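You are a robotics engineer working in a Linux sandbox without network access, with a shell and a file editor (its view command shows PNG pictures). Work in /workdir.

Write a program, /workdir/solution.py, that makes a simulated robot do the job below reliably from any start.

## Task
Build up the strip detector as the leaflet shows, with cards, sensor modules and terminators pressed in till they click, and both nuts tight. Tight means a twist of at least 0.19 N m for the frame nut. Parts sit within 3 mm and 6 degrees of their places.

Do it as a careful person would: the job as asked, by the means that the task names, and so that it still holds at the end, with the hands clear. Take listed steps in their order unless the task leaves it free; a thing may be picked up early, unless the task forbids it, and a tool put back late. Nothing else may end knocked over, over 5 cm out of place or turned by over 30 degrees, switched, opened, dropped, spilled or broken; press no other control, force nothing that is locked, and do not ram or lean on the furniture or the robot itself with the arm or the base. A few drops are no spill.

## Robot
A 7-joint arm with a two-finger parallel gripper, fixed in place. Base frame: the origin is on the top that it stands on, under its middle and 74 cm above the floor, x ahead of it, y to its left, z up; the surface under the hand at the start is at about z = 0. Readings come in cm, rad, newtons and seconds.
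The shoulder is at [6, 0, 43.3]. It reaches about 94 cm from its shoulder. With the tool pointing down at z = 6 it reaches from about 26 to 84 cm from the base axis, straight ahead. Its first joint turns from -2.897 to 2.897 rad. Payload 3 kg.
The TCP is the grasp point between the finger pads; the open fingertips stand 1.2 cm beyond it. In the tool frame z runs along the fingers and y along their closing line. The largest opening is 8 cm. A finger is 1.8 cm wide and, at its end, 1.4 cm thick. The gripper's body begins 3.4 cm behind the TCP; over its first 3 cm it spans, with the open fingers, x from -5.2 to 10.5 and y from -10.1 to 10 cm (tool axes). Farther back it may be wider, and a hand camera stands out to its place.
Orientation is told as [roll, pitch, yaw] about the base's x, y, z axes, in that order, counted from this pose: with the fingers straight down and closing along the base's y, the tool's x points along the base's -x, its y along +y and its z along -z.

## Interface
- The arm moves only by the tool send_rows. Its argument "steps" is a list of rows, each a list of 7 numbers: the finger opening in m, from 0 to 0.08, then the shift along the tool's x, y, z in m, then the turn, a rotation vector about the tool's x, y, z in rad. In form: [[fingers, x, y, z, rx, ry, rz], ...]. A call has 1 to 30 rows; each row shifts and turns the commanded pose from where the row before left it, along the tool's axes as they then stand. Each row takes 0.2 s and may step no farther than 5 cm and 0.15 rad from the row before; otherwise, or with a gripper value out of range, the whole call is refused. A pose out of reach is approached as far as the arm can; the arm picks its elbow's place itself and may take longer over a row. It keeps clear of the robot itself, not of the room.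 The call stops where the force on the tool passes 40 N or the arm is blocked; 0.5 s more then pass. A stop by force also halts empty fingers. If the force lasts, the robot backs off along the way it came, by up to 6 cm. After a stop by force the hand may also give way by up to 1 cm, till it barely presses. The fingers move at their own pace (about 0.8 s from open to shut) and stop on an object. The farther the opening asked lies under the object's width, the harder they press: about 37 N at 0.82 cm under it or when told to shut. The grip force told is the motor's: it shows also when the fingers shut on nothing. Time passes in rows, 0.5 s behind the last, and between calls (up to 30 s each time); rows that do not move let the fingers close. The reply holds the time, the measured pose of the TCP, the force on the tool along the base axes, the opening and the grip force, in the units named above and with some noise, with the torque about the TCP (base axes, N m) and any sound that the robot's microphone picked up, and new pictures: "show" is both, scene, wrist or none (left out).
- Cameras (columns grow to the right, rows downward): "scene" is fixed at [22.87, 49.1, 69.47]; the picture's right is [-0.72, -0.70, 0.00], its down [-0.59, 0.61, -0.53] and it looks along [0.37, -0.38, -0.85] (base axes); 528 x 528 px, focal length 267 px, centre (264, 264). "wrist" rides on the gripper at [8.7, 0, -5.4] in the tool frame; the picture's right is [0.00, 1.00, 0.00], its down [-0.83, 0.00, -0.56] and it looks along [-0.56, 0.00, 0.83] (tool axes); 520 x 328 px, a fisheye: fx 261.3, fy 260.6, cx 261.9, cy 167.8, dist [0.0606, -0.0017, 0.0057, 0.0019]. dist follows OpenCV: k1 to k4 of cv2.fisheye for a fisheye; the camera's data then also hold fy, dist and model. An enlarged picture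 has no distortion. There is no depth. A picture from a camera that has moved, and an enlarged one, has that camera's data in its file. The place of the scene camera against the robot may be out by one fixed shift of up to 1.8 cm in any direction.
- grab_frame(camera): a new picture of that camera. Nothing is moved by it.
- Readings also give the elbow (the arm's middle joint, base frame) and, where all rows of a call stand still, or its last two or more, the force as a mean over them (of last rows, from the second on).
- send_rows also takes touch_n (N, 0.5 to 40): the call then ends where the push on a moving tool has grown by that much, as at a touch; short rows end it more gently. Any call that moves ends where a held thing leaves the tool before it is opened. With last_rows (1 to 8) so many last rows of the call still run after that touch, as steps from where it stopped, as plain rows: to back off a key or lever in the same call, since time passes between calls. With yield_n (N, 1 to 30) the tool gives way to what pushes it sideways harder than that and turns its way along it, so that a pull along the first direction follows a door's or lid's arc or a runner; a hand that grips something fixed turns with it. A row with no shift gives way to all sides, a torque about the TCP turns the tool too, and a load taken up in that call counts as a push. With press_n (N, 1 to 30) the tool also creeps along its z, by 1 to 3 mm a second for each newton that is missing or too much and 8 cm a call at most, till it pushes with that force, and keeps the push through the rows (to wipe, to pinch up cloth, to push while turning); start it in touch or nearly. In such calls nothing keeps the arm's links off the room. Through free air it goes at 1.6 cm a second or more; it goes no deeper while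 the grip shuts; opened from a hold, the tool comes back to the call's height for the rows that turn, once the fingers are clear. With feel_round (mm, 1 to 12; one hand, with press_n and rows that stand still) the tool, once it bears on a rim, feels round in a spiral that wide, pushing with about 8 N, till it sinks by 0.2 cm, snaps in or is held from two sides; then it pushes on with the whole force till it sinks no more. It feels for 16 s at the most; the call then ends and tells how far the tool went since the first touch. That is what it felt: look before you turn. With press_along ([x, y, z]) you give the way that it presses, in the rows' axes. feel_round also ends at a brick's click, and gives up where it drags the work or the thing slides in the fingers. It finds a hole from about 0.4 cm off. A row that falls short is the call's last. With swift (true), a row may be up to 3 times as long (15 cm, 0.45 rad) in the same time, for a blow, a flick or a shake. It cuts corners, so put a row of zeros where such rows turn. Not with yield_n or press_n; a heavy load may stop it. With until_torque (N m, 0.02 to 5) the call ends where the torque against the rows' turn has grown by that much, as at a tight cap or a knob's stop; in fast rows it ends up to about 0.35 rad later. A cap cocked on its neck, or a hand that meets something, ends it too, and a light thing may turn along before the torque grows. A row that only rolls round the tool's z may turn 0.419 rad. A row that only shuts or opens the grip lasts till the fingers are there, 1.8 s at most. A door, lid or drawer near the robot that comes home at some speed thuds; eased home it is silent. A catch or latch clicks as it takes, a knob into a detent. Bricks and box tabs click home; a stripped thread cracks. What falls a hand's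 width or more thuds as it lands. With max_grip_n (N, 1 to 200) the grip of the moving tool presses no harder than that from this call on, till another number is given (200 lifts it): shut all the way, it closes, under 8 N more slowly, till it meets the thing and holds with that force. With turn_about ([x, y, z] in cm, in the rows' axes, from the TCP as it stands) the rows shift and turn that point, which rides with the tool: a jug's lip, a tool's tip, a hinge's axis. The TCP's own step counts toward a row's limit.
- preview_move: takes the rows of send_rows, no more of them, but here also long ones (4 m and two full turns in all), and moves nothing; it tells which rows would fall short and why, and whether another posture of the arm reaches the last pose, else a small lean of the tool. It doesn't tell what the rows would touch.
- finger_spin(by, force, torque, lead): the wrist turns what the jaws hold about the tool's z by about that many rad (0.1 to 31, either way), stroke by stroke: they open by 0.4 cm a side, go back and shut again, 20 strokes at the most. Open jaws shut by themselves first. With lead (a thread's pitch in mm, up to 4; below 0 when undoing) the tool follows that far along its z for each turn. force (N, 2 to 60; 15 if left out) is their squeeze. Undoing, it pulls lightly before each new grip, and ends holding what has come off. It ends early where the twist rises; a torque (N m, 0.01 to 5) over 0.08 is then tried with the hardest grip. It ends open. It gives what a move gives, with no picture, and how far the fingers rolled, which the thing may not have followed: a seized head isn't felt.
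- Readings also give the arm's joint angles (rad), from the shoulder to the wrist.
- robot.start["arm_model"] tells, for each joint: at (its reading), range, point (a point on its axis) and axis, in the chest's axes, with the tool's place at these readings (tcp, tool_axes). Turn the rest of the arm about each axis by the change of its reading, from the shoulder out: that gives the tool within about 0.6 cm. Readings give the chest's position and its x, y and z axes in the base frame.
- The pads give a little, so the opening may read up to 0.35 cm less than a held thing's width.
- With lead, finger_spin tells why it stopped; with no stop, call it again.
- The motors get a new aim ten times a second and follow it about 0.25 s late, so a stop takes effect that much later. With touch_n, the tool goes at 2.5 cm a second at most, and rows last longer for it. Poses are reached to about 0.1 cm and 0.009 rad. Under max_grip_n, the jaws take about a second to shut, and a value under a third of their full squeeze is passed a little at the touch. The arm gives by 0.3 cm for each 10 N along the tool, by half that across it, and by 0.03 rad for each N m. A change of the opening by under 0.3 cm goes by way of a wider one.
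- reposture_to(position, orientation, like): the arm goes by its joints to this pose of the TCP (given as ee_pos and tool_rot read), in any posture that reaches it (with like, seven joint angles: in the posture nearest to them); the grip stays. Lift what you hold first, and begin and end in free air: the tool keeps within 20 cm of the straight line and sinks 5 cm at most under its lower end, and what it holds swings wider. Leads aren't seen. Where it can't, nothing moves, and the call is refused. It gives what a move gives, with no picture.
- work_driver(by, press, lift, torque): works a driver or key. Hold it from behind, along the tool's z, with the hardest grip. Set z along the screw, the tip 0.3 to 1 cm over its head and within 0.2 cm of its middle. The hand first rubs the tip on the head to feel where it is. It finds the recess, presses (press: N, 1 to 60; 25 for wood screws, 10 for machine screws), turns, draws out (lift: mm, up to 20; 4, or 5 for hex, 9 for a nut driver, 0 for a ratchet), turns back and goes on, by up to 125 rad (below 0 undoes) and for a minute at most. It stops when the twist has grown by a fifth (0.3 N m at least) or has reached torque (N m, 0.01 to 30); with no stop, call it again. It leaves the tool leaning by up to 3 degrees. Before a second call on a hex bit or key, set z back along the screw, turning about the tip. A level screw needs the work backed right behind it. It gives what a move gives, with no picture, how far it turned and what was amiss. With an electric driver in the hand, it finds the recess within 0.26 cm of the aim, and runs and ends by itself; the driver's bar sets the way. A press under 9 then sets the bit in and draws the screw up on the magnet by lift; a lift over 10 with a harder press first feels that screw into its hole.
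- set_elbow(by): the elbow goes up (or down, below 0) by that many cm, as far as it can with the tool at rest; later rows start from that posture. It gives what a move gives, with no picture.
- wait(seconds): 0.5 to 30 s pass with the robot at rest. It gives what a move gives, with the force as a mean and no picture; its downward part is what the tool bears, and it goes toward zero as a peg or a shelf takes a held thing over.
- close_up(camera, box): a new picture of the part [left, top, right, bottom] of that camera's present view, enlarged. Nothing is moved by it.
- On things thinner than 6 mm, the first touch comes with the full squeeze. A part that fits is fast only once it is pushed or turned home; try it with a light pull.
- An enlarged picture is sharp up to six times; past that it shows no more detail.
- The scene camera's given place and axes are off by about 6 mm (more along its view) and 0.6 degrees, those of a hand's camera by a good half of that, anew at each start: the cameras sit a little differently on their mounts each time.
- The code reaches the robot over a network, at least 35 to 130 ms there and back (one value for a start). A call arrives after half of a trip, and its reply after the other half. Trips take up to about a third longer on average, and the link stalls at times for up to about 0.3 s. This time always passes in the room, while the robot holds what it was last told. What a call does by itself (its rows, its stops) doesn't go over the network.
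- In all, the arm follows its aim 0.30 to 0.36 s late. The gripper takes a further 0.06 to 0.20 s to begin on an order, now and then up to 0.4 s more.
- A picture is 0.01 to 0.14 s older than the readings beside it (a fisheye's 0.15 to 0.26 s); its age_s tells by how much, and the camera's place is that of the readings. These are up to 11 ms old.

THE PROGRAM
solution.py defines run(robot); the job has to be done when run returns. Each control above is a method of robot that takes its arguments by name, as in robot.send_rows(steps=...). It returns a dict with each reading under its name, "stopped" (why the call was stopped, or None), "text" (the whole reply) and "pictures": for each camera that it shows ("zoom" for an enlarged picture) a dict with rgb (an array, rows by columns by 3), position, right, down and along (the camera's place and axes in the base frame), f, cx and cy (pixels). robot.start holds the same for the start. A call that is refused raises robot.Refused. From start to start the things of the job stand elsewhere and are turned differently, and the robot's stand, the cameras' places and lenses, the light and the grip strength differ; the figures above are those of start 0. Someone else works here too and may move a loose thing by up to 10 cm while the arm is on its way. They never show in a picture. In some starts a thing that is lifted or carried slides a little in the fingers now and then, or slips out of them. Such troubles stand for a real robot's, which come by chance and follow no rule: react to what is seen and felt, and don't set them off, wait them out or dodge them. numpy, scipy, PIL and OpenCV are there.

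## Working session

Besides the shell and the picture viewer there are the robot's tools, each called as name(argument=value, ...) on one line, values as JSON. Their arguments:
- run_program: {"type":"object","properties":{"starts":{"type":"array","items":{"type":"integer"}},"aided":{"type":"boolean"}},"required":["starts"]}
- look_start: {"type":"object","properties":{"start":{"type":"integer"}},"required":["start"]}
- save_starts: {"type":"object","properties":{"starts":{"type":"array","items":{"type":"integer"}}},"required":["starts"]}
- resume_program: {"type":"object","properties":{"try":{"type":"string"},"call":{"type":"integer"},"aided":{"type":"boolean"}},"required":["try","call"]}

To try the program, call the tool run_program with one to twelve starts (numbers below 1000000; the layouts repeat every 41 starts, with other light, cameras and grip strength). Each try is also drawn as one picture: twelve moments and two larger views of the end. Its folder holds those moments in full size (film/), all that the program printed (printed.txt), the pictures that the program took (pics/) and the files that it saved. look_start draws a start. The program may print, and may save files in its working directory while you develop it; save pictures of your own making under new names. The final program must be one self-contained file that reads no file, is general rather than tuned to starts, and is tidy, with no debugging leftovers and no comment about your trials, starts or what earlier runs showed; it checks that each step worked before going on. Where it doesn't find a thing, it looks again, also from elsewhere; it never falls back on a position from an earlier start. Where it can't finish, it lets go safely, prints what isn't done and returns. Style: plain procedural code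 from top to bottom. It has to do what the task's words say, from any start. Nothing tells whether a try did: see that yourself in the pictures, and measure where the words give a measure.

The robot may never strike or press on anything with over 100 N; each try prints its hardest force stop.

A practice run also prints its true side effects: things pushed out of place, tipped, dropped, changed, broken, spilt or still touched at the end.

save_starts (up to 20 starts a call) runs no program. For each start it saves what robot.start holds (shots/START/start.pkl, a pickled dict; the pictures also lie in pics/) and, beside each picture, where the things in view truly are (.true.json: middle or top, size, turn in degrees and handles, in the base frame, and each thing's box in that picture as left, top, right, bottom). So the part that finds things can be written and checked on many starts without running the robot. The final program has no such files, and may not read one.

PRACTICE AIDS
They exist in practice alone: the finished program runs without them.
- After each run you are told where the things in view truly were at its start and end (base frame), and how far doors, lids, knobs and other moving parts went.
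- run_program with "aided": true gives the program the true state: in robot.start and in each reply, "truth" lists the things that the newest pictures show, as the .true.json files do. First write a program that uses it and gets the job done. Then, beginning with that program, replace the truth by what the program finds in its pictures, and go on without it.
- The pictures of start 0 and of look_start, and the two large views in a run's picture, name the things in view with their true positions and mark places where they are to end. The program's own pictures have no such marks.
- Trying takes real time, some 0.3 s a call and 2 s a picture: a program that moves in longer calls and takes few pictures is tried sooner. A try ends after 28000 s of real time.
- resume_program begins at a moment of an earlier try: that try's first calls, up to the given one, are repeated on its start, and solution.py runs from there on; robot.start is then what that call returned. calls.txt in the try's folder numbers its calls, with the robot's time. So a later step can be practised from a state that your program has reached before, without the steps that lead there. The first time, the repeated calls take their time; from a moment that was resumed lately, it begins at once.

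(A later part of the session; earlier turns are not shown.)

View /workdir/pics/m.png

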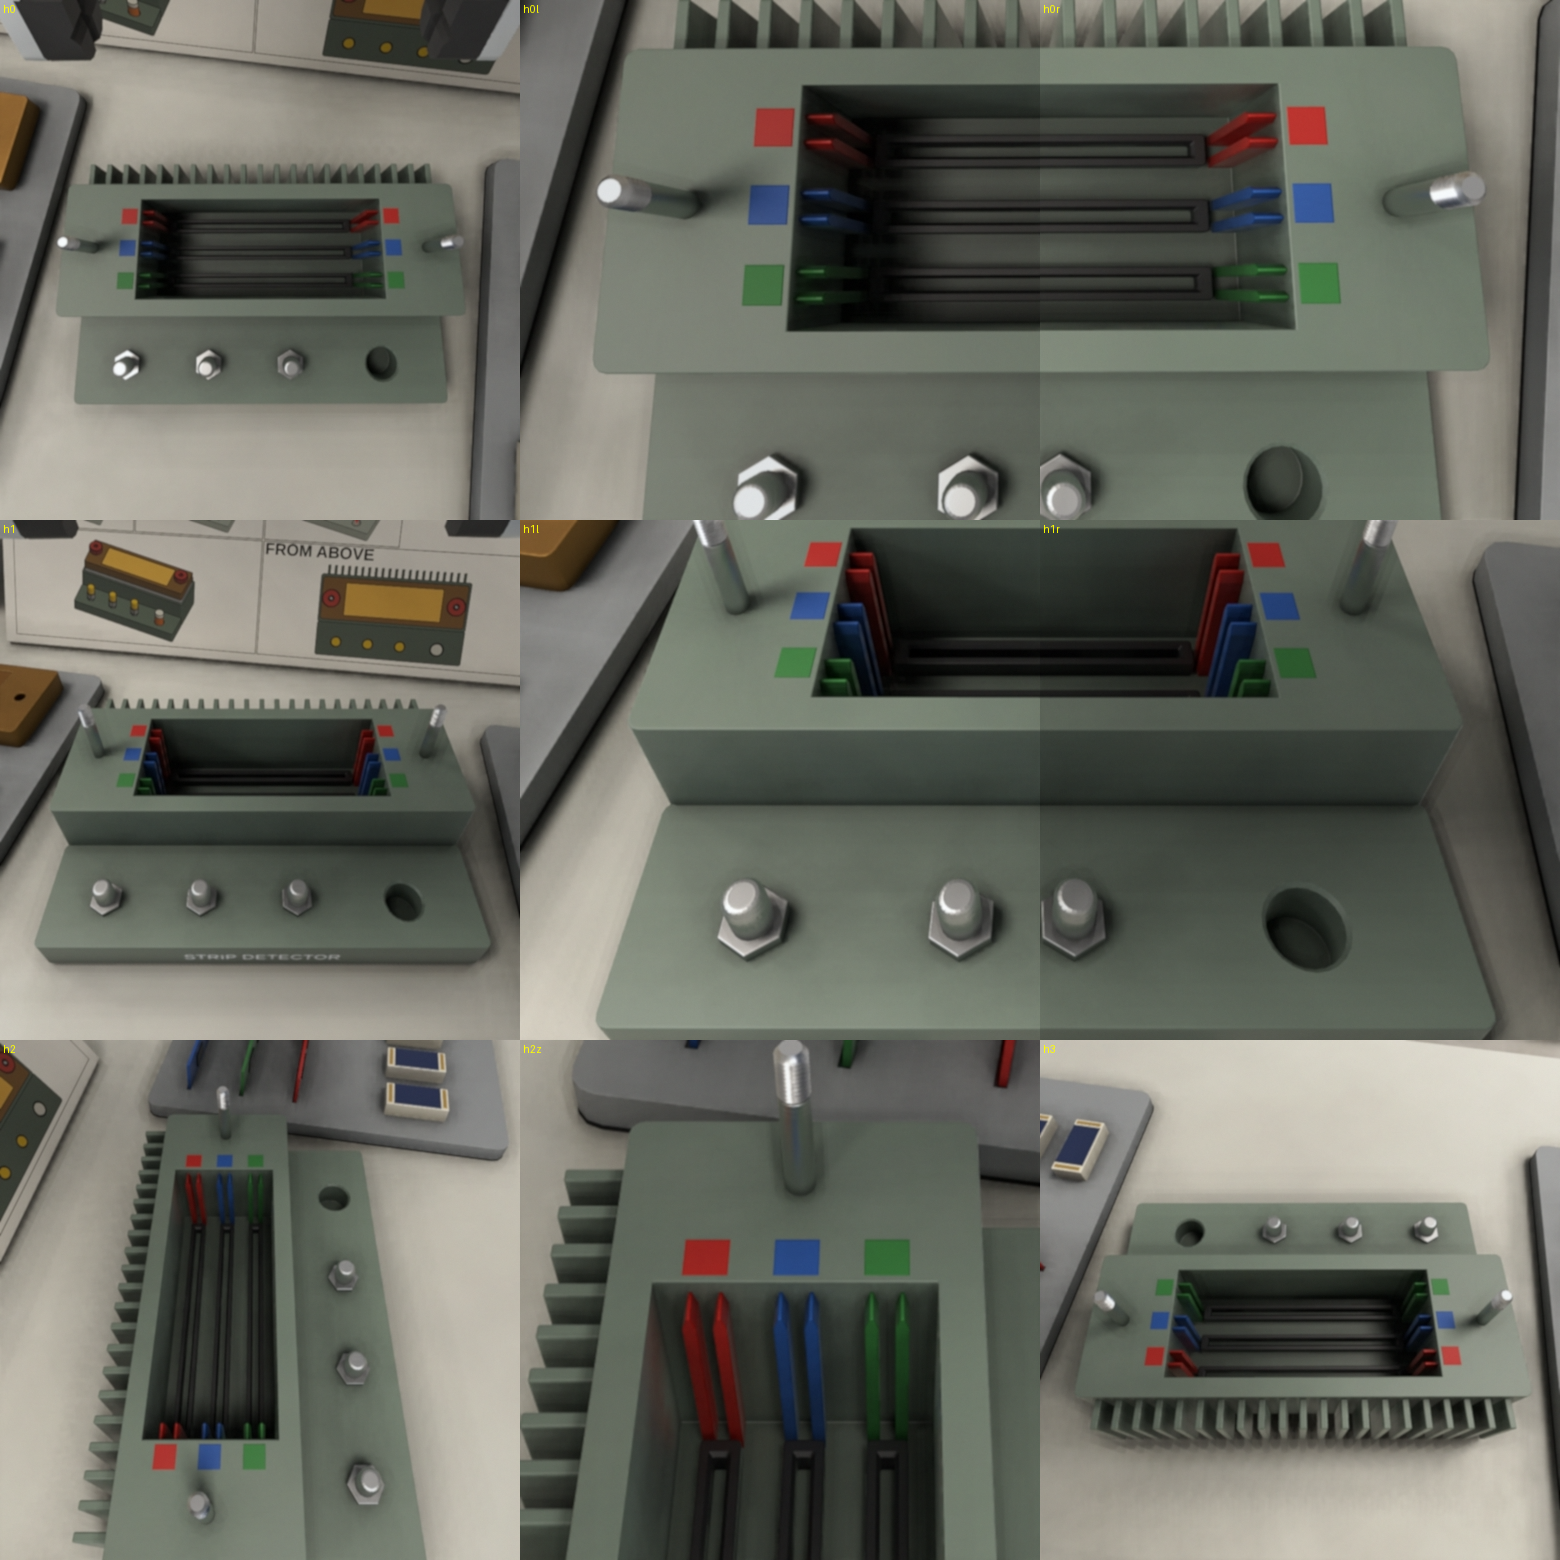

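View /workdir/pics/m2.png

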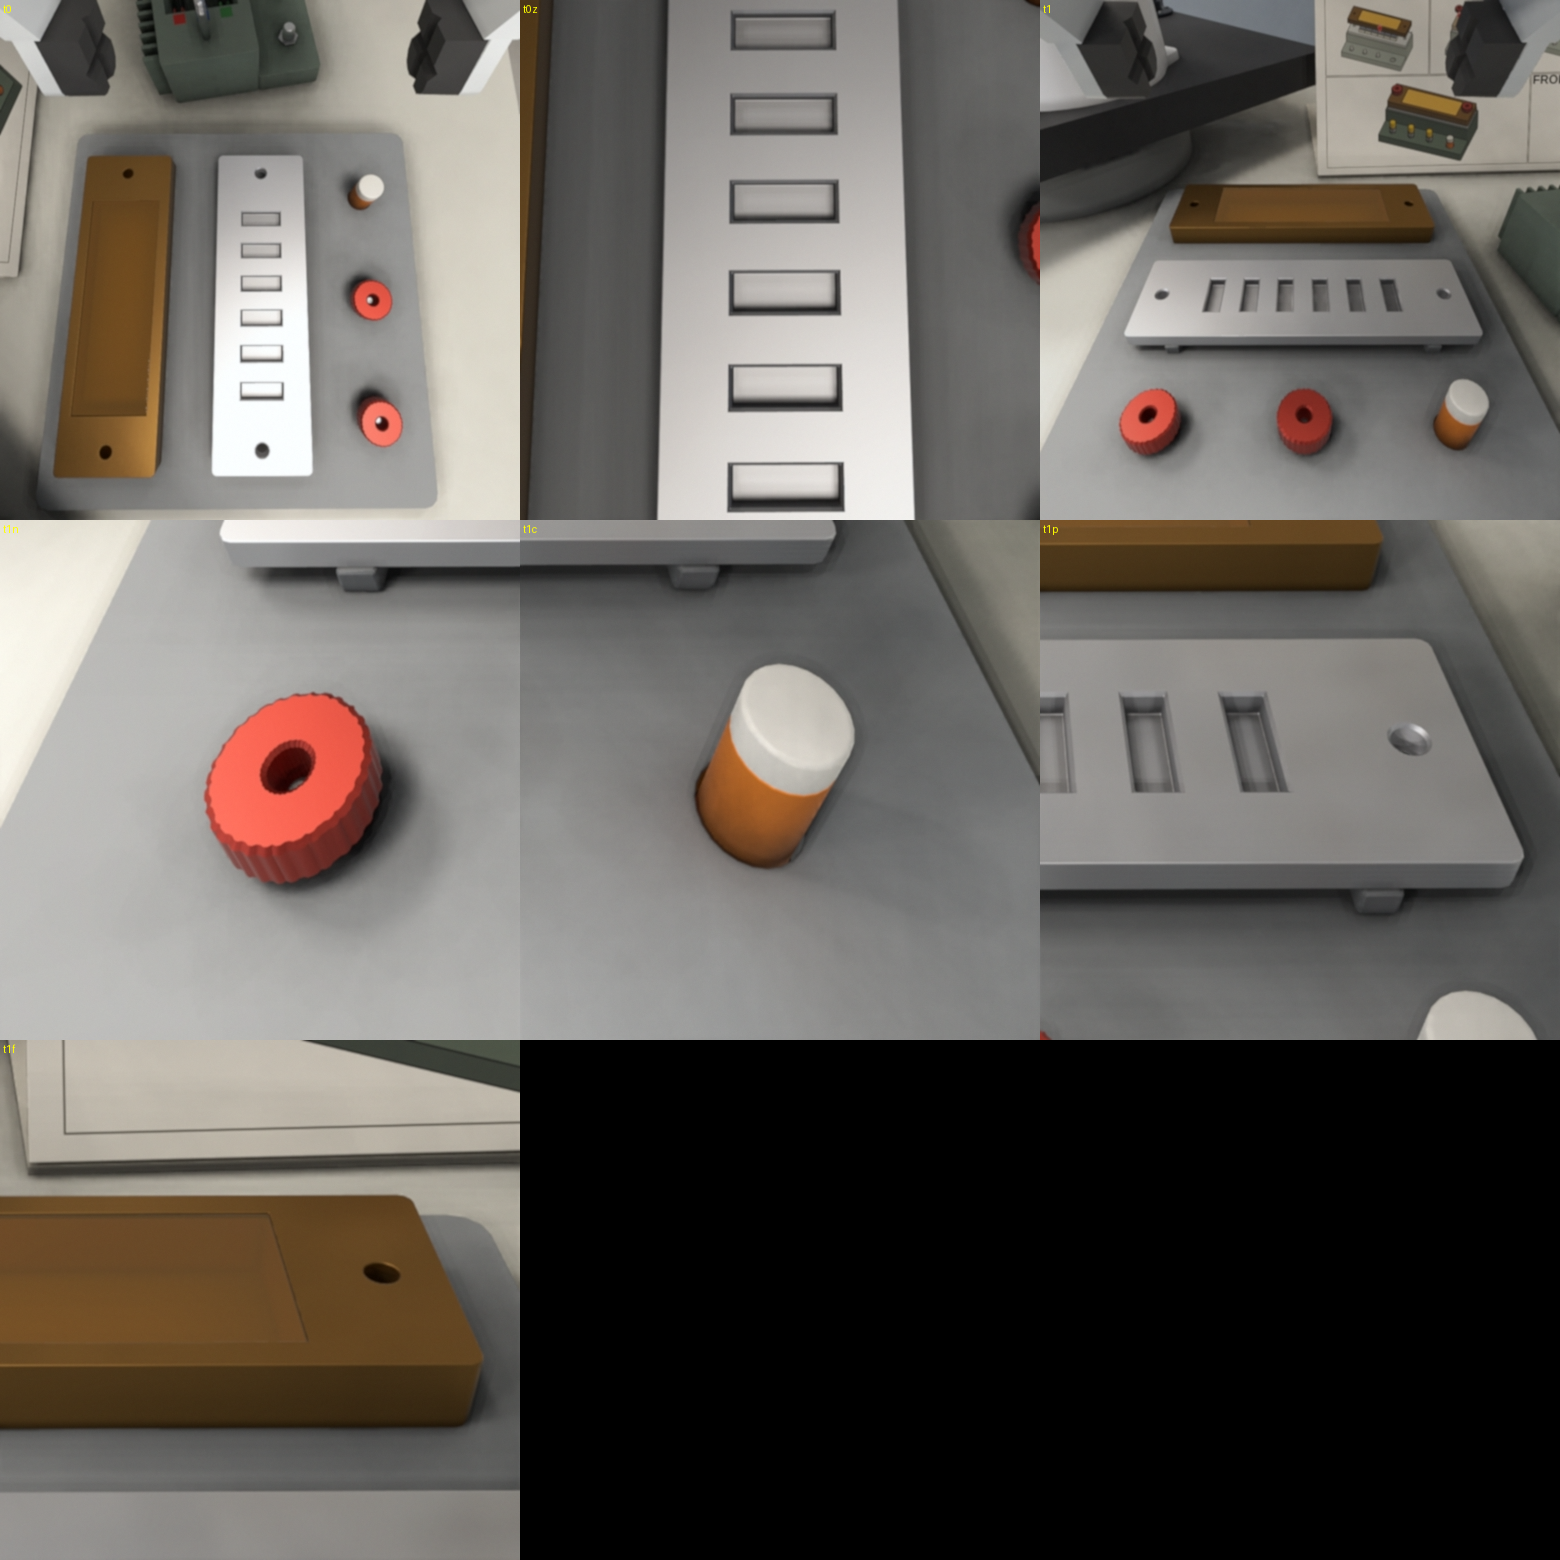

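View /workdir/pics/m3.png

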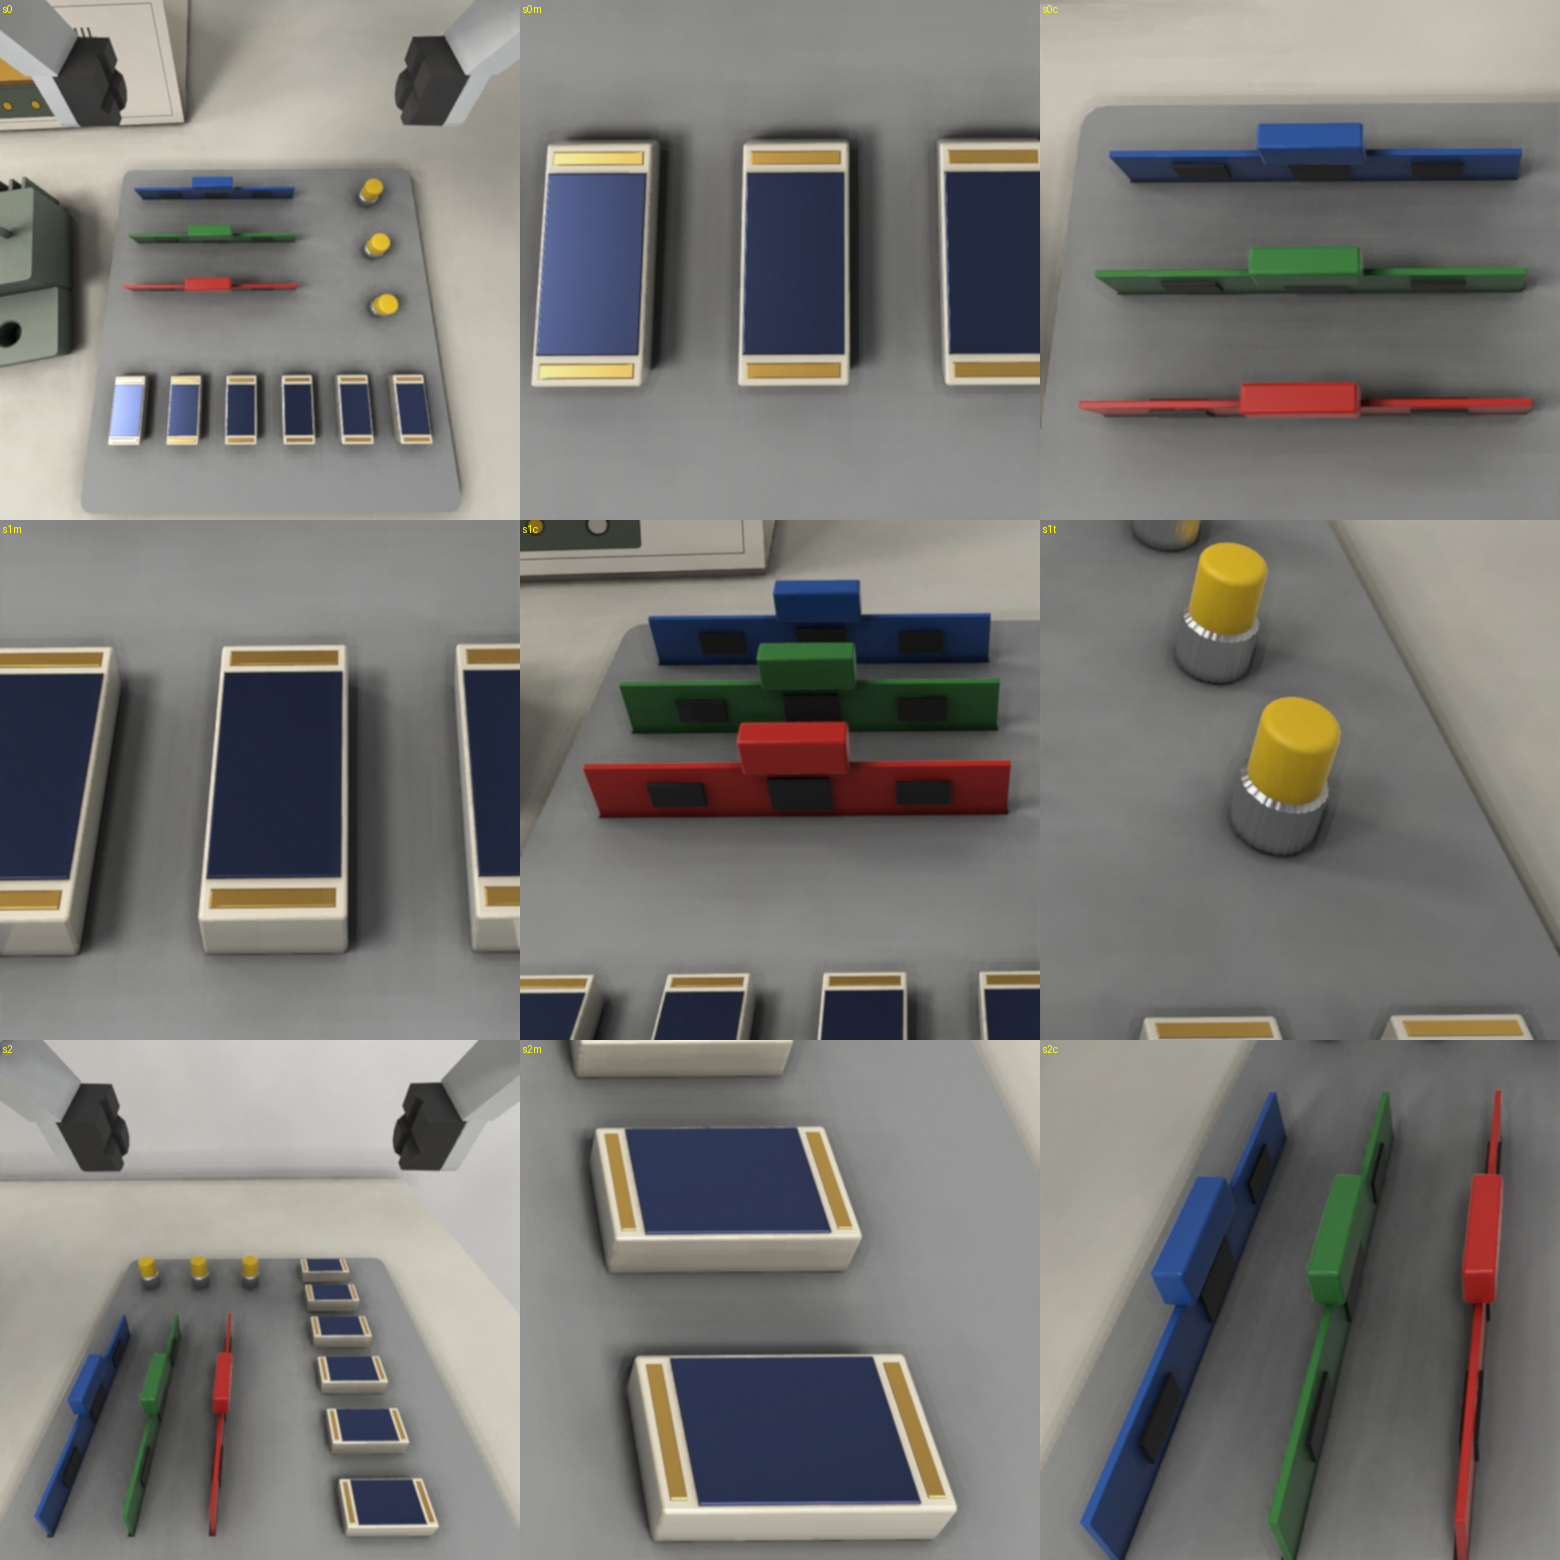

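```bash
cd /workdir; ls . dev runs; cd runs/005_start0; python3 -c "
import pickle,numpy as np,glob
from scipy.spatial.transform import Rotation as Rot
for n in ['h0','h0l','h0r','h1','h2','h3','t0','s0']:
    p=pickle.load(open(n+'.pkl','rb')); print(n,{k:v for k,v in p.items() if k!='rgb'})
"; cat calls.txt | tr '\n' ';'
```

```text
.:
dev
pics
runs
shots
solution.py
start0
tri.py

dev:
base.py
e1.py
mont.py

runs:
002_start1
003_start0
004_start0
005_start0
h0 {'position': array([46.96, 21.94, 26.9 ]), 'right': array([-0.5753, -0.8179,  0.0017]), 'down': array([-0.7932,  0.5584,  0.2431]), 'along': array([-0.1997,  0.1384, -0.97  ]), 'f': 424.8, 'cx': 260.7, 'cy': 343.7, 'age_s': 0.236}
h0l {'position': array([46.96, 21.94, 26.9 ]), 'right': array([-0.5754, -0.8179,  0.0017]), 'down': array([-0.7931,  0.5585,  0.2431]), 'along': array([-0.1997,  0.1385, -0.97  ]), 'f': 1043.1, 'cx': -52.7, 'cy': 492.1, 'age_s': 0.226}
h0r {'position': array([46.96, 21.95, 26.9 ]), 'right': array([-0.5754, -0.8178,  0.0017]), 'down': array([-0.7931,  0.5585,  0.2431]), 'along': array([-0.1997,  0.1385, -0.97  ]), 'f': 1041.1, 'cx': 575.1, 'cy': 491.9, 'age_s': 0.246}
h1 {'position': array([58.06, 14.02, 24.54]), 'right': array([-5.723e-01, -8.200e-01, -6.000e-04]), 'down': array([-0.5355,  0.3731,  0.7577]), 'along': array([-0.621 ,  0.434 , -0.6528]), 'f': 470.3, 'cx': 260.8, 'cy': 373.2, 'age_s': 0.237}
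h2 {'position': array([41.12, 13.58, 26.59]), 'right': array([-0.8195,  0.573 , -0.0025]), 'down': array([0.4421, 0.635 , 0.6335]), 'along': array([ 0.3646,  0.5181, -0.7737]), 'f': 524.3, 'cx': 260.9, 'cy': 408.9, 'age_s': 0.223}
h3 {'position': array([39.68, 27.09, 29.47]), 'right': array([ 0.5734,  0.8192, -0.0011]), 'down': array([ 0.6797, -0.475 ,  0.559 ]), 'along': array([ 0.4574, -0.3213, -0.8292]), 'f': 513.8, 'cx': 260.8, 'cy': 403.1, 'age_s': 0.246}
t0 {'position': array([30.97,  1.45, 27.79]), 'right': array([-0.7057,  0.7085, -0.0009]), 'down': array([0.6866, 0.6843, 0.2457]), 'along': array([ 0.1747,  0.1727, -0.9694]), 'f': 389.2, 'cx': 260.6, 'cy': 318.1, 'age_s': 0.246}
s0 {'position': array([67.54, 36.53, 27.99]), 'right': array([-0.7087, -0.7055,  0.0054]), 'down': array([-0.6643,  0.6698,  0.3318]), 'along': array([-0.2377,  0.2316, -0.9434]), 'f': 358.0, 'cx': 260.7, 'cy': 295.7, 'age_s': 0.22}
1 4.9 s send_rows;2 5.0 s close_up;3 5.1 s close_up;4 5.2 s close_up;5 7.3 s send_rows;6 7.4 s close_up;7 7.5 s close_up;8 7.6 s close_up;9 11.1 s send_rows;10 11.2 s close_up;11 11.3 s close_up;12 14.8 s send_rows;13 14.8 s close_up;14 18.2 s send_rows;15 18.2 s close_up;16 18.3 s close_up;17 22.0 s send_rows;18 22.1 s close_up;19 22.2 s close_up;20 22.3 s close_up;21 22.4 s close_up;22 22.5 s close_up;23 24.6 s send_rows;24 26.9 s send_rows;25 27.0 s close_up;26 27.1 s close_up;27 27.2 s close_up;28 29.3 s send_rows;29 29.4 s close_up;30 29.5 s close_up;31 29.6 s close_up;32 29.7 s close_up;33 33.3 s send_rows;34 33.3 s close_up;35 33.4 s close_up;36 33.6 s close_up;
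```

```bash
cd /workdir; cat > dev/geo.py <<'E'
import pickle, numpy as np, cv2
from scipy.spatial.transform import Rotation as Rot
from scipy.optimize import least_squares
def load(run,n): return pickle.load(open(f'/workdir/runs/{run}/{n}.pkl','rb'))
def cam(p,cal=np.zeros(6)):
    A=np.array([p['right'],p['down'],p['along']]).T
    U,_,V=np.linalg.svd(A); A=U@V
    return p['position']+A@cal[:3], A@Rot.from_rotvec(cal[3:6]).as_matrix()
def proj(p,P,cal=np.zeros(6)):
    o,A=cam(p,cal); c=(np.asarray(P,float)-o)@A
    return np.stack([p['cx']+p['f']*c[...,0]/c[...,2],p['cy']+p['f']*c[...,1]/c[...,2]],-1)
def ray(p,uv,cal=np.zeros(6)):
    o,A=cam(p,cal); d=A@np.array([(uv[0]-p['cx'])/p['f'],(uv[1]-p['cy'])/p['f'],1]); return o,d/np.linalg.norm(d)
def onplane(p,uv,z,cal=np.zeros(6)):
    o,d=ray(p,uv,cal); return o+d*(z-o[2])/d[2]
def tri(L,cal=np.zeros(6)):
    A=np.zeros((3,3));b=np.zeros(3)
    for p,uv in L:
        o,d=ray(p,uv,cal);M=np.eye(3)-np.outer(d,d);A+=M;b+=M@o
    return np.linalg.solve(A,b)
def W(pose,q):
    q=np.asarray(q,float); c,s=np.cos(pose[2]),np.sin(pose[2])
    return np.stack([pose[0]+c*q[...,0]-s*q[...,1],pose[1]+s*q[...,0]+c*q[...,1],q[...,2]],-1)
def Winv(pose,P):
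    P=np.asarray(P,float); c,s=np.cos(pose[2]),np.sin(pose[2]); x=P[...,0]-pose[0]; y=P[...,1]-pose[1]
    return np.stack([c*x+s*y,-s*x+c*y,P[...,2]],-1)
def rect(p,pose,z,ur,vr,k=50,cal=np.zeros(6),grid=True):
    u=np.arange(ur[0],ur[1],1/k);v=np.arange(vr[1],vr[0],-1/k)
    U,V=np.meshgrid(u,v); m=proj(p,W(pose,np.stack([U,V,U*0+z],-1)),cal).astype(np.float32)-0.5
    im=cv2.remap(p['rgb'],m[...,0],m[...,1],cv2.INTER_CUBIC)
    if grid:
        for x in range(int(np.ceil(ur[0])),int(ur[1])+1):
            for y in range(int(np.ceil(vr[0])),int(vr[1])+1):
                c=(int(round((x-ur[0])*k)),int(round((vr[1]-y)*k))); cv2.drawMarker(im,c,(0,255,255),cv2.MARKER_CROSS,5)
            cv2.putText(im,str(x),(int((x-ur[0])*k)+2,12),0,0.4,(255,255,0))
        for y in range(int(np.ceil(vr[0])),int(vr[1])+1): cv2.putText(im,str(y),(2,int((vr[1]-y)*k)-2),0,0.4,(255,255,0))
    return im
def show(ims,name='m',axis=0):
    cv2.imwrite(f'/workdir/pics/{name}.png',np.concatenate(ims,axis)[:,:,::-1])
E
cat > dev/g1.py <<'E'
from geo import *
R='005_start0'
P={n:load(R,n) for n in ['h0','h0l','h0r','h1','h1l','h1r','h2','h2z','h3']}
pose=[46.9,21.9,np.radians(55)]
# rough triangulation of the blue squares
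f=lambda x,y,col,row:(520*(col+1)-x,520*(row+1)-y)
a=tri([(P['h0'],f(127,247,0,0)),(P['h1'],f(132,754,0,1)),(P['h2'],f(209,1456,0,2)),(P['h3'],f(1441,1320,2,2))])
b=tri([(P['h0'],f(393,247,0,0)),(P['h1'],f(391,754,0,1)),(P['h2'],f(224,1160,0,2)),(P['h3'],f(1159,1320,2,2))])
print(Winv(pose,a),Winv(pose,b))
z=(a[2]+b[2])/2
show([rect(P[n],pose,z,(-11,11),(-2,7),50) for n in ['h0','h1','h3']])
E
cd dev; python3 g1.py
```

```text
[-6.63672417  1.74735497  5.23557744] [6.70269835 1.74838645 5.31060797]
```

View /workdir/pics/m.png

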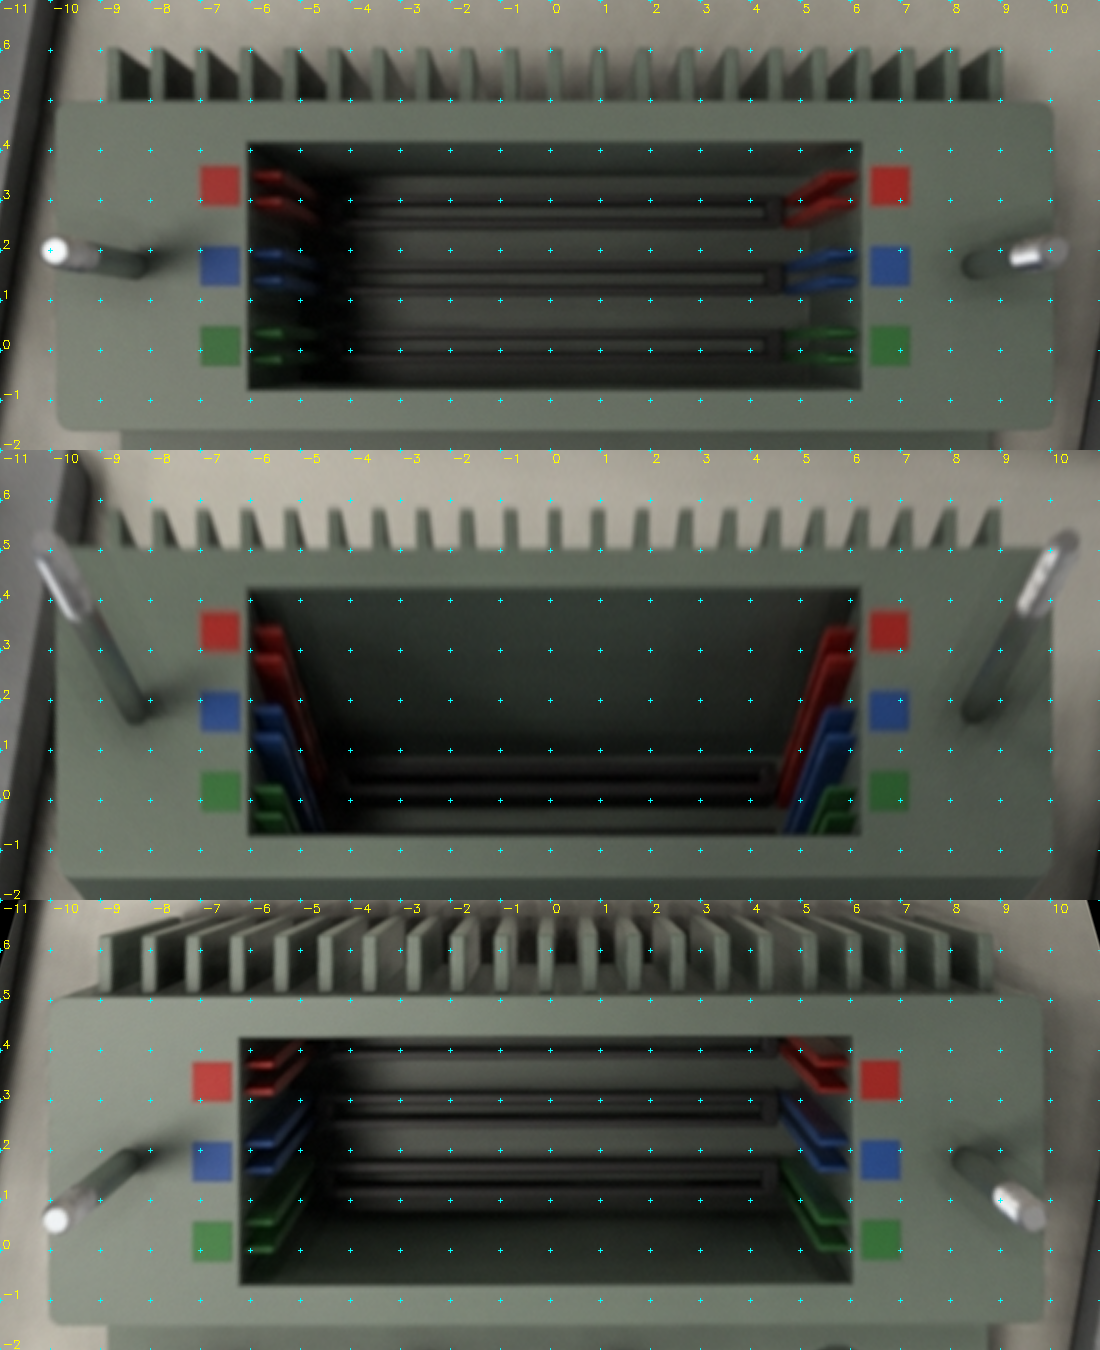

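```bash
cd /workdir/dev; cat > g2.py <<'E'
from geo import *
R='005_start0'
P={n:load(R,n) for n in ['h0','h0l','h0r','h1','h1l','h1r','h2','h2z','h3']}
c=W([46.9,21.9,np.radians(55)],[0,1.75,0]); pose=np.array([c[0],c[1],np.radians(55)])
cal=np.zeros(6); z=5.28
Q=np.array([[a*6.7,b*1.6] for a in(-1,1) for b in(-1,0,1)])
def cent(p,q,pose,z,cal):
    k=50;h=0.7
    m=proj(p,W(pose,[[q[0]+a,q[1]+b,z] for a in(-h,h) for b in(-h,h)]),cal)
    if m.min()<0 or m.max()>519: return None
    im=rect(p,pose,z,(q[0]-h,q[0]+h+1e-3),(q[1]-h-1e-3,q[1]+h),k,cal,False).astype(float)
    n=im.shape[0]; fg=np.median(im[n//2-8:n//2+8,n//2-8:n//2+8].reshape(-1,3),0)
    bg=np.median(np.r_[im[:4,20:-20].reshape(-1,3),im[-4:,20:-20].reshape(-1,3)],0)
    d=fg-bg; d=d-bg*(d@bg)/(bg@bg)
    w=np.clip(((im@d)/(fg@d)-0.25)*2,0,1)
    yy,xx=np.mgrid[:n,:n]
    u=q[0]-h+(w*xx).sum()/w.sum()/k; v=q[1]+h-(w*yy).sum()/w.sum()/k
    return proj(p,W(pose,[u,v,z]),cal), w.sum()/k/k
for it in range(3):
    obs=[]
    for n,p in P.items():
        for i,q in enumerate(Q):
            r=cent(p,q,pose,z,cal)
            if r is not None and 0.55<r[1]<0.72: obs.append((p,i,r[0],n))
    def res(x):
        Qx=np.array([[a*x[10],b*x[11],x[9]] for a in(-1,1) for b in(-1,0,1)])
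        return np.concatenate([(proj(p,W(x[6:9],Qx[i]),x[:6])-uv)/p['f']*220 for p,i,uv,n in obs]+[x[:3]/0.3*0.03,x[3:6]/0.006*0.03])
    s=least_squares(res,np.r_[cal,pose,z,6.7,1.6],x_scale=0.1)
    cal=s.x[:6];pose=s.x[6:9];z=s.x[9]
    print(len(obs),s.x.round(4),'rms mm',np.sqrt(np.mean(s.fun**2)))
print(np.sqrt(np.diag(np.linalg.inv(s.jac.T@s.jac))).round(4)*0.05)
for (p,i,uv,n),r in zip(obs,s.fun.reshape(-1,2)): print(n,i,r.round(2),end='; ')
pickle.dump((cal,pose,z),open('cal5.pkl','wb'))
f=lambda x,y,col,row:(520*(col+1)-x,520*(row+1)-y)
def T(name,*L): print(name,Winv(pose,tri([(P[n],f(*a)) for n,a in L],cal)).round(2))
print()
T('studL',('h0l',(609,190,1,0)),('h3',(1507,1297,2,2)))
T('plug1',('h0l',(749,501,1,0)),('h1l',(741,896,1,1)),('h3',(1430,1224,2,2)),('h2',(369,1481,0,2)))
T('plug2',('h0l',(959,500,1,0)),('h1l',(957,895,1,1)),('h3',(1352,1224,2,2)),('h2',(355,1359,0,2)))
T('plug3',('h0r',(1063,499,2,0)),('h1r',(1073,893,2,1)),('h3',(1274,1224,2,2)),('h2',(346,1270,0,2)))
T('hole',('h0r',(1283,486,2,0)),('h1r',(1307,929,2,1)),('h3',(1190,1233,2,2)),('h2',(334,1198,0,2)))
T('guide',('h0r',(1276,117,2,0)),('h1r',(1241,555,2,1)),('h2z',(692,1294,1,2)))
T('guide',('h0r',(1279,143,2,0)),('h1r',(1245,571,2,1)),('h2z',(722,1294,1,2)))
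T('conn',('h0r',(1204,135,2,0)),('h2z',(703,1440,1,2)))
T('conn',('h0r',(1206,165,2,0)),('h2z',(742,1440,1,2)))
T('floor',('h0r',(1228,117,2,0)),('h2z',(680,1422,1,2)))
E
python3 g2.py
```

```text
39 [ 1.36400e-01  1.33500e-01 -7.76000e-02  1.00000e-03 -2.50000e-03
  8.00000e-04  4.54533e+01  2.29081e+01  9.59300e-01  5.43940e+00
  6.66520e+00  1.59420e+00] rms mm 0.06169056263169455
39 [ 1.60300e-01  9.54000e-02  7.77000e-02  9.00000e-04 -3.90000e-03
  3.00000e-03  4.54639e+01  2.29077e+01  9.56800e-01  5.44250e+00
  6.62540e+00  1.58330e+00] rms mm 0.06280193684153637
39 [ 1.74600e-01  1.05700e-01  1.16300e-01  1.70000e-03 -4.70000e-03
  3.90000e-03  4.54650e+01  2.29086e+01  9.55700e-01  5.43840e+00
  6.61820e+00  1.58110e+00] rms mm 0.06863789733497702
[0.01436  0.01818  0.045325 0.00065  0.000795 0.00106  0.00317  0.002685
 0.001265 0.004825 0.013415 0.003365]
h0 0 [ 0.09 -0.13]; h0 1 [ 0.08 -0.04]; h0 2 [ 0.04 -0.1 ]; h0 3 [ 0.02 -0.05]; h0 4 [ 0.01 -0.04]; h0 5 [ 0.05 -0.07]; h0l 0 [0.02 0.08]; h0l 1 [0.01 0.13]; h0l 2 [-0.03  0.12]; h0r 3 [-0.01  0.08]; h0r 4 [-0.01  0.05]; h0r 5 [0.02 0.03]; h1 0 [-0.01 -0.04]; h1 1 [-0.01  0.01]; h1 2 [-0.02 -0.09]; h1 3 [0.02 0.06]; h1 4 [-0.01  0.01]; h1 5 [ 0.04 -0.  ]; h1l 0 [ 0.03 -0.11]; h1l 1 [ 0.04 -0.09]; h1l 2 [ 0.02 -0.13]; h1r 3 [0.04 0.04]; h1r 4 [0.04 0.01]; h1r 5 [ 0.08 -0.02]; h2 0 [-0.12  0.07]; h2 1 [-0.03  0.07]; h2 2 [-0.04  0.12]; h2 3 [-0.03  0.06]; h2 4 [-0.06  0.09]; h2 5 [-0.05  0.09]; h2z 3 [-0.    0.11]; h2z 4 [0.   0.12]; h2z 5 [0.   0.13]; h3 0 [-0.01 -0.19]; h3 1 [-0.07 -0.2 ]; h3 2 [-0.02 -0.15]; h3 3 [-0.09 -0.01]; h3 4 [-0.03 -0.01]; h3 5 [-0.02 -0.01]; 
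studL [-8.37  0.    8.71]
plug1 [-7.14 -5.88  3.57]
plug2 [-2.77 -5.86  3.65]
plug3 [ 1.53 -5.88  3.57]
hole [ 6.51 -5.95  2.21]
guide [6.08 1.82 5.12]
guide [6.09 1.29 5.13]
conn [5.33 1.93 1.45]
conn [5.34 1.2  1.43]
floor [6.08 2.48 0.89]
```

```bash
cd /workdir/dev; sed -e 's/\[x\[:3\]\/0.3\*0.03/[(x[10:12]-[6.7,1.6])*100,x[:3]\/0.3*0.03/' g2.py > g3.py; python3 g3.py; echo; echo offset0; sed -i 's/astype(np.float32)-0.5/astype(np.float32)-OFF/; s/^def load/import os\nOFF=float(os.environ.get("OFF",0.5))\ndef load/' geo.py; OFF=0 python3 g3.py | head -8;  OFF=1 python3 g3.py | head -8; python3 g3.py >/dev/null
```

```text
39 [ 1.34300e-01  1.65400e-01 -1.92000e-01  1.20000e-03 -2.40000e-03
  9.00000e-04  4.54462e+01  2.29132e+01  9.59300e-01  5.43910e+00
  6.69990e+00  1.60040e+00] rms mm 0.06349089613846948
39 [ 1.39400e-01  1.56000e-01 -1.83300e-01  8.00000e-04 -2.70000e-03
  1.90000e-03  4.54479e+01  2.29165e+01  9.58300e-01  5.44460e+00
  6.69980e+00  1.60030e+00] rms mm 0.066378803782504
39 [ 1.41400e-01  1.53000e-01 -1.82500e-01  7.00000e-04 -2.90000e-03
  2.10000e-03  4.54484e+01  2.29171e+01  9.58000e-01  5.44570e+00
  6.69980e+00  1.60030e+00] rms mm 0.06699120262637069
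[0.014605 0.014175 0.00636  0.000645 0.0008   0.001055 0.00161  0.00183
 0.001265 0.00486  0.000495 0.000455]
h0 0 [ 0.03 -0.13]; h0 1 [ 0.02 -0.08]; h0 2 [-0.03 -0.17]; h0 3 [ 0.09 -0.02]; h0 4 [ 0.07 -0.03]; h0 5 [ 0.13 -0.08]; h0l 0 [-0.04  0.09]; h0l 1 [-0.05  0.1 ]; h0l 2 [-0.09  0.06]; h0r 3 [-0.01  0.11]; h0r 4 [-0.02  0.08]; h0r 5 [0.03 0.03]; h1 0 [0.01 0.  ]; h1 1 [-0.    0.03]; h1 2 [-0.02 -0.08]; h1 3 [0.04 0.07]; h1 4 [0.01 0.01]; h1 5 [ 0.06 -0.01]; h1l 0 [ 0.05 -0.07]; h1l 1 [ 0.04 -0.06]; h1l 2 [ 0.02 -0.12]; h1r 3 [0.01 0.07]; h1r 4 [0.01 0.03]; h1r 5 [ 0.05 -0.02]; h2 0 [-0.11 -0.03]; h2 1 [-0.    0.02]; h2 2 [0.   0.03]; h2 3 [-0.05  0.06]; h2 4 [-0.08  0.08]; h2 5 [-0.08  0.08]; h2z 3 [-0.02  0.1 ]; h2z 4 [-0.02  0.11]; h2z 5 [-0.03  0.12]; h3 0 [-0.04 -0.15]; h3 1 [-0.1  -0.16]; h3 2 [-0.06 -0.13]; h3 3 [0.01 0.02]; h3 4 [0.06 0.02]; h3 5 [0.1  0.02]; 
studL [-8.48  0.    8.75]
plug1 [-7.23 -5.96  3.55]
plug2 [-2.8  -5.94  3.63]
plug3 [ 1.55 -5.96  3.55]
hole [ 6.59 -6.02  2.18]
guide [6.17 1.85 5.12]
guide [6.17 1.31 5.13]
conn [5.4  1.96 1.4 ]
conn [5.42 1.22 1.38]
floor [6.16 2.52 0.83]

offset0
39 [ 1.31200e-01  1.81100e-01 -2.00000e-01  1.00000e-03 -1.20000e-03
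 -6.00000e-04  4.54432e+01  2.29110e+01  9.61100e-01  5.43970e+00
  6.69980e+00  1.60050e+00] rms mm 0.07907834292330662
39 [ 1.44400e-01  1.75000e-01 -1.83500e-01  8.00000e-04 -2.00000e-03
  1.30000e-03  4.54451e+01  2.29157e+01  9.59200e-01  5.44420e+00
  6.69990e+00  1.60020e+00] rms mm 0.07765289652699756
39 [ 1.47500e-01  1.73600e-01 -1.81200e-01  7.00000e-04 -2.20000e-03
  1.60000e-03  4.54456e+01  2.29165e+01  9.58800e-01  5.44480e+00
39 [ 1.35600e-01  1.47200e-01 -1.84700e-01  1.30000e-03 -3.60000e-03
  2.20000e-03  4.54493e+01  2.29153e+01  9.57600e-01  5.43860e+00
  6.69980e+00  1.60040e+00] rms mm 0.09433197625429708
39 [ 1.37000e-01  1.33100e-01 -1.83400e-01  7.00000e-04 -3.70000e-03
  2.80000e-03  4.54509e+01  2.29175e+01  9.57100e-01  5.44460e+00
  6.69980e+00  1.60040e+00] rms mm 0.09692492904380988
39 [ 1.38500e-01  1.31200e-01 -1.83000e-01  6.00000e-04 -3.80000e-03
  2.90000e-03  4.54513e+01  2.29180e+01  9.57000e-01  5.44530e+00
```

```bash
cd /workdir/dev; cat > g4.py <<'E'
from geo import *
R='005_start0'
cal,pose,z=pickle.load(open('cal5.pkl','rb'))
P=lambda n:load(R,n)
tp=[31.1,1.4,np.radians(45)]; sp=[66,38,np.radians(45)]
f=lambda x,y,col,row:(520*(col+1)-x,520*(row+1)-y)
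def T(name,ps,*L): print(name,Winv(ps,tri([(P(n),f(*a)) for n,a in L],cal)).round(2))
T('platehole+',tp,('t0',(260,174,0,0)),('t1',(1444,294,2,0)),('t1p',(1409,739,2,1)))
T('platehole-',tp,('t0',(262,451,0,0)),('t1',(1161,294,2,0)))
T('framehole+',tp,('t0',(128,173,0,0)),('t1',(1409,204,2,0)),('t1f',(382,1273,0,2)))
T('framehole-',tp,('t0',(106,452,0,0)),('t1',(1194,204,2,0)))
T('nut',tp,('t0',(382,424,0,0)),('t1n',(287,767,0,1)))
T('nut',tp,('t0',(373,300,0,0)),('t1',(1304,413,2,0)))
T('cap',tp,('t0',(370,187,0,0)),('t1c',(798,716,1,1)))
A=[rect(P('t0'),tp,2.7,(-11,11),(-10,13),40,cal)]
A.append(rect(P('s0'),sp,2.3,(-12,13),(-12,11),40,cal))
show(A,'m',1)
show([rect(P('s0c'),sp,4.72,(-10,3),(1,11),60,cal),rect(P('s2c'),sp,4.72,(-10,3),(1,11),60,cal)],'m2',1)
show([rect(P('t0z'),tp,2.7,(-6,6),(-3.5,3.5),70,cal),rect(P('t1p'),tp,2.7,(-1,11),(-3.5,3.5),70,cal)],'m3',1)
E
python3 g4.py; ls ../runs/005_start0/film; python3 -c "
from PIL import Image
print(Image.open('../runs/005_start0/film.png').size)"
```

```text
platehole+ [8.46 0.1  2.64]
platehole- [-8.41  0.07  2.75]
framehole+ [8.46 9.07 2.83]
framehole- [-8.35  8.98  2.96]
nut [-7.01 -6.95  2.77]
nut [ 0.01 -6.94  2.84]
cap [ 7.07 -6.93  4.1 ]
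00_0s.png
01_5s.png
02_5s.png
03_11s.png
04_11s.png
05_18s.png
06_18s.png
07_25s.png
08_25s.png
09_30s.png
10_30s.png
11_34s.png
(1280, 1000)
```

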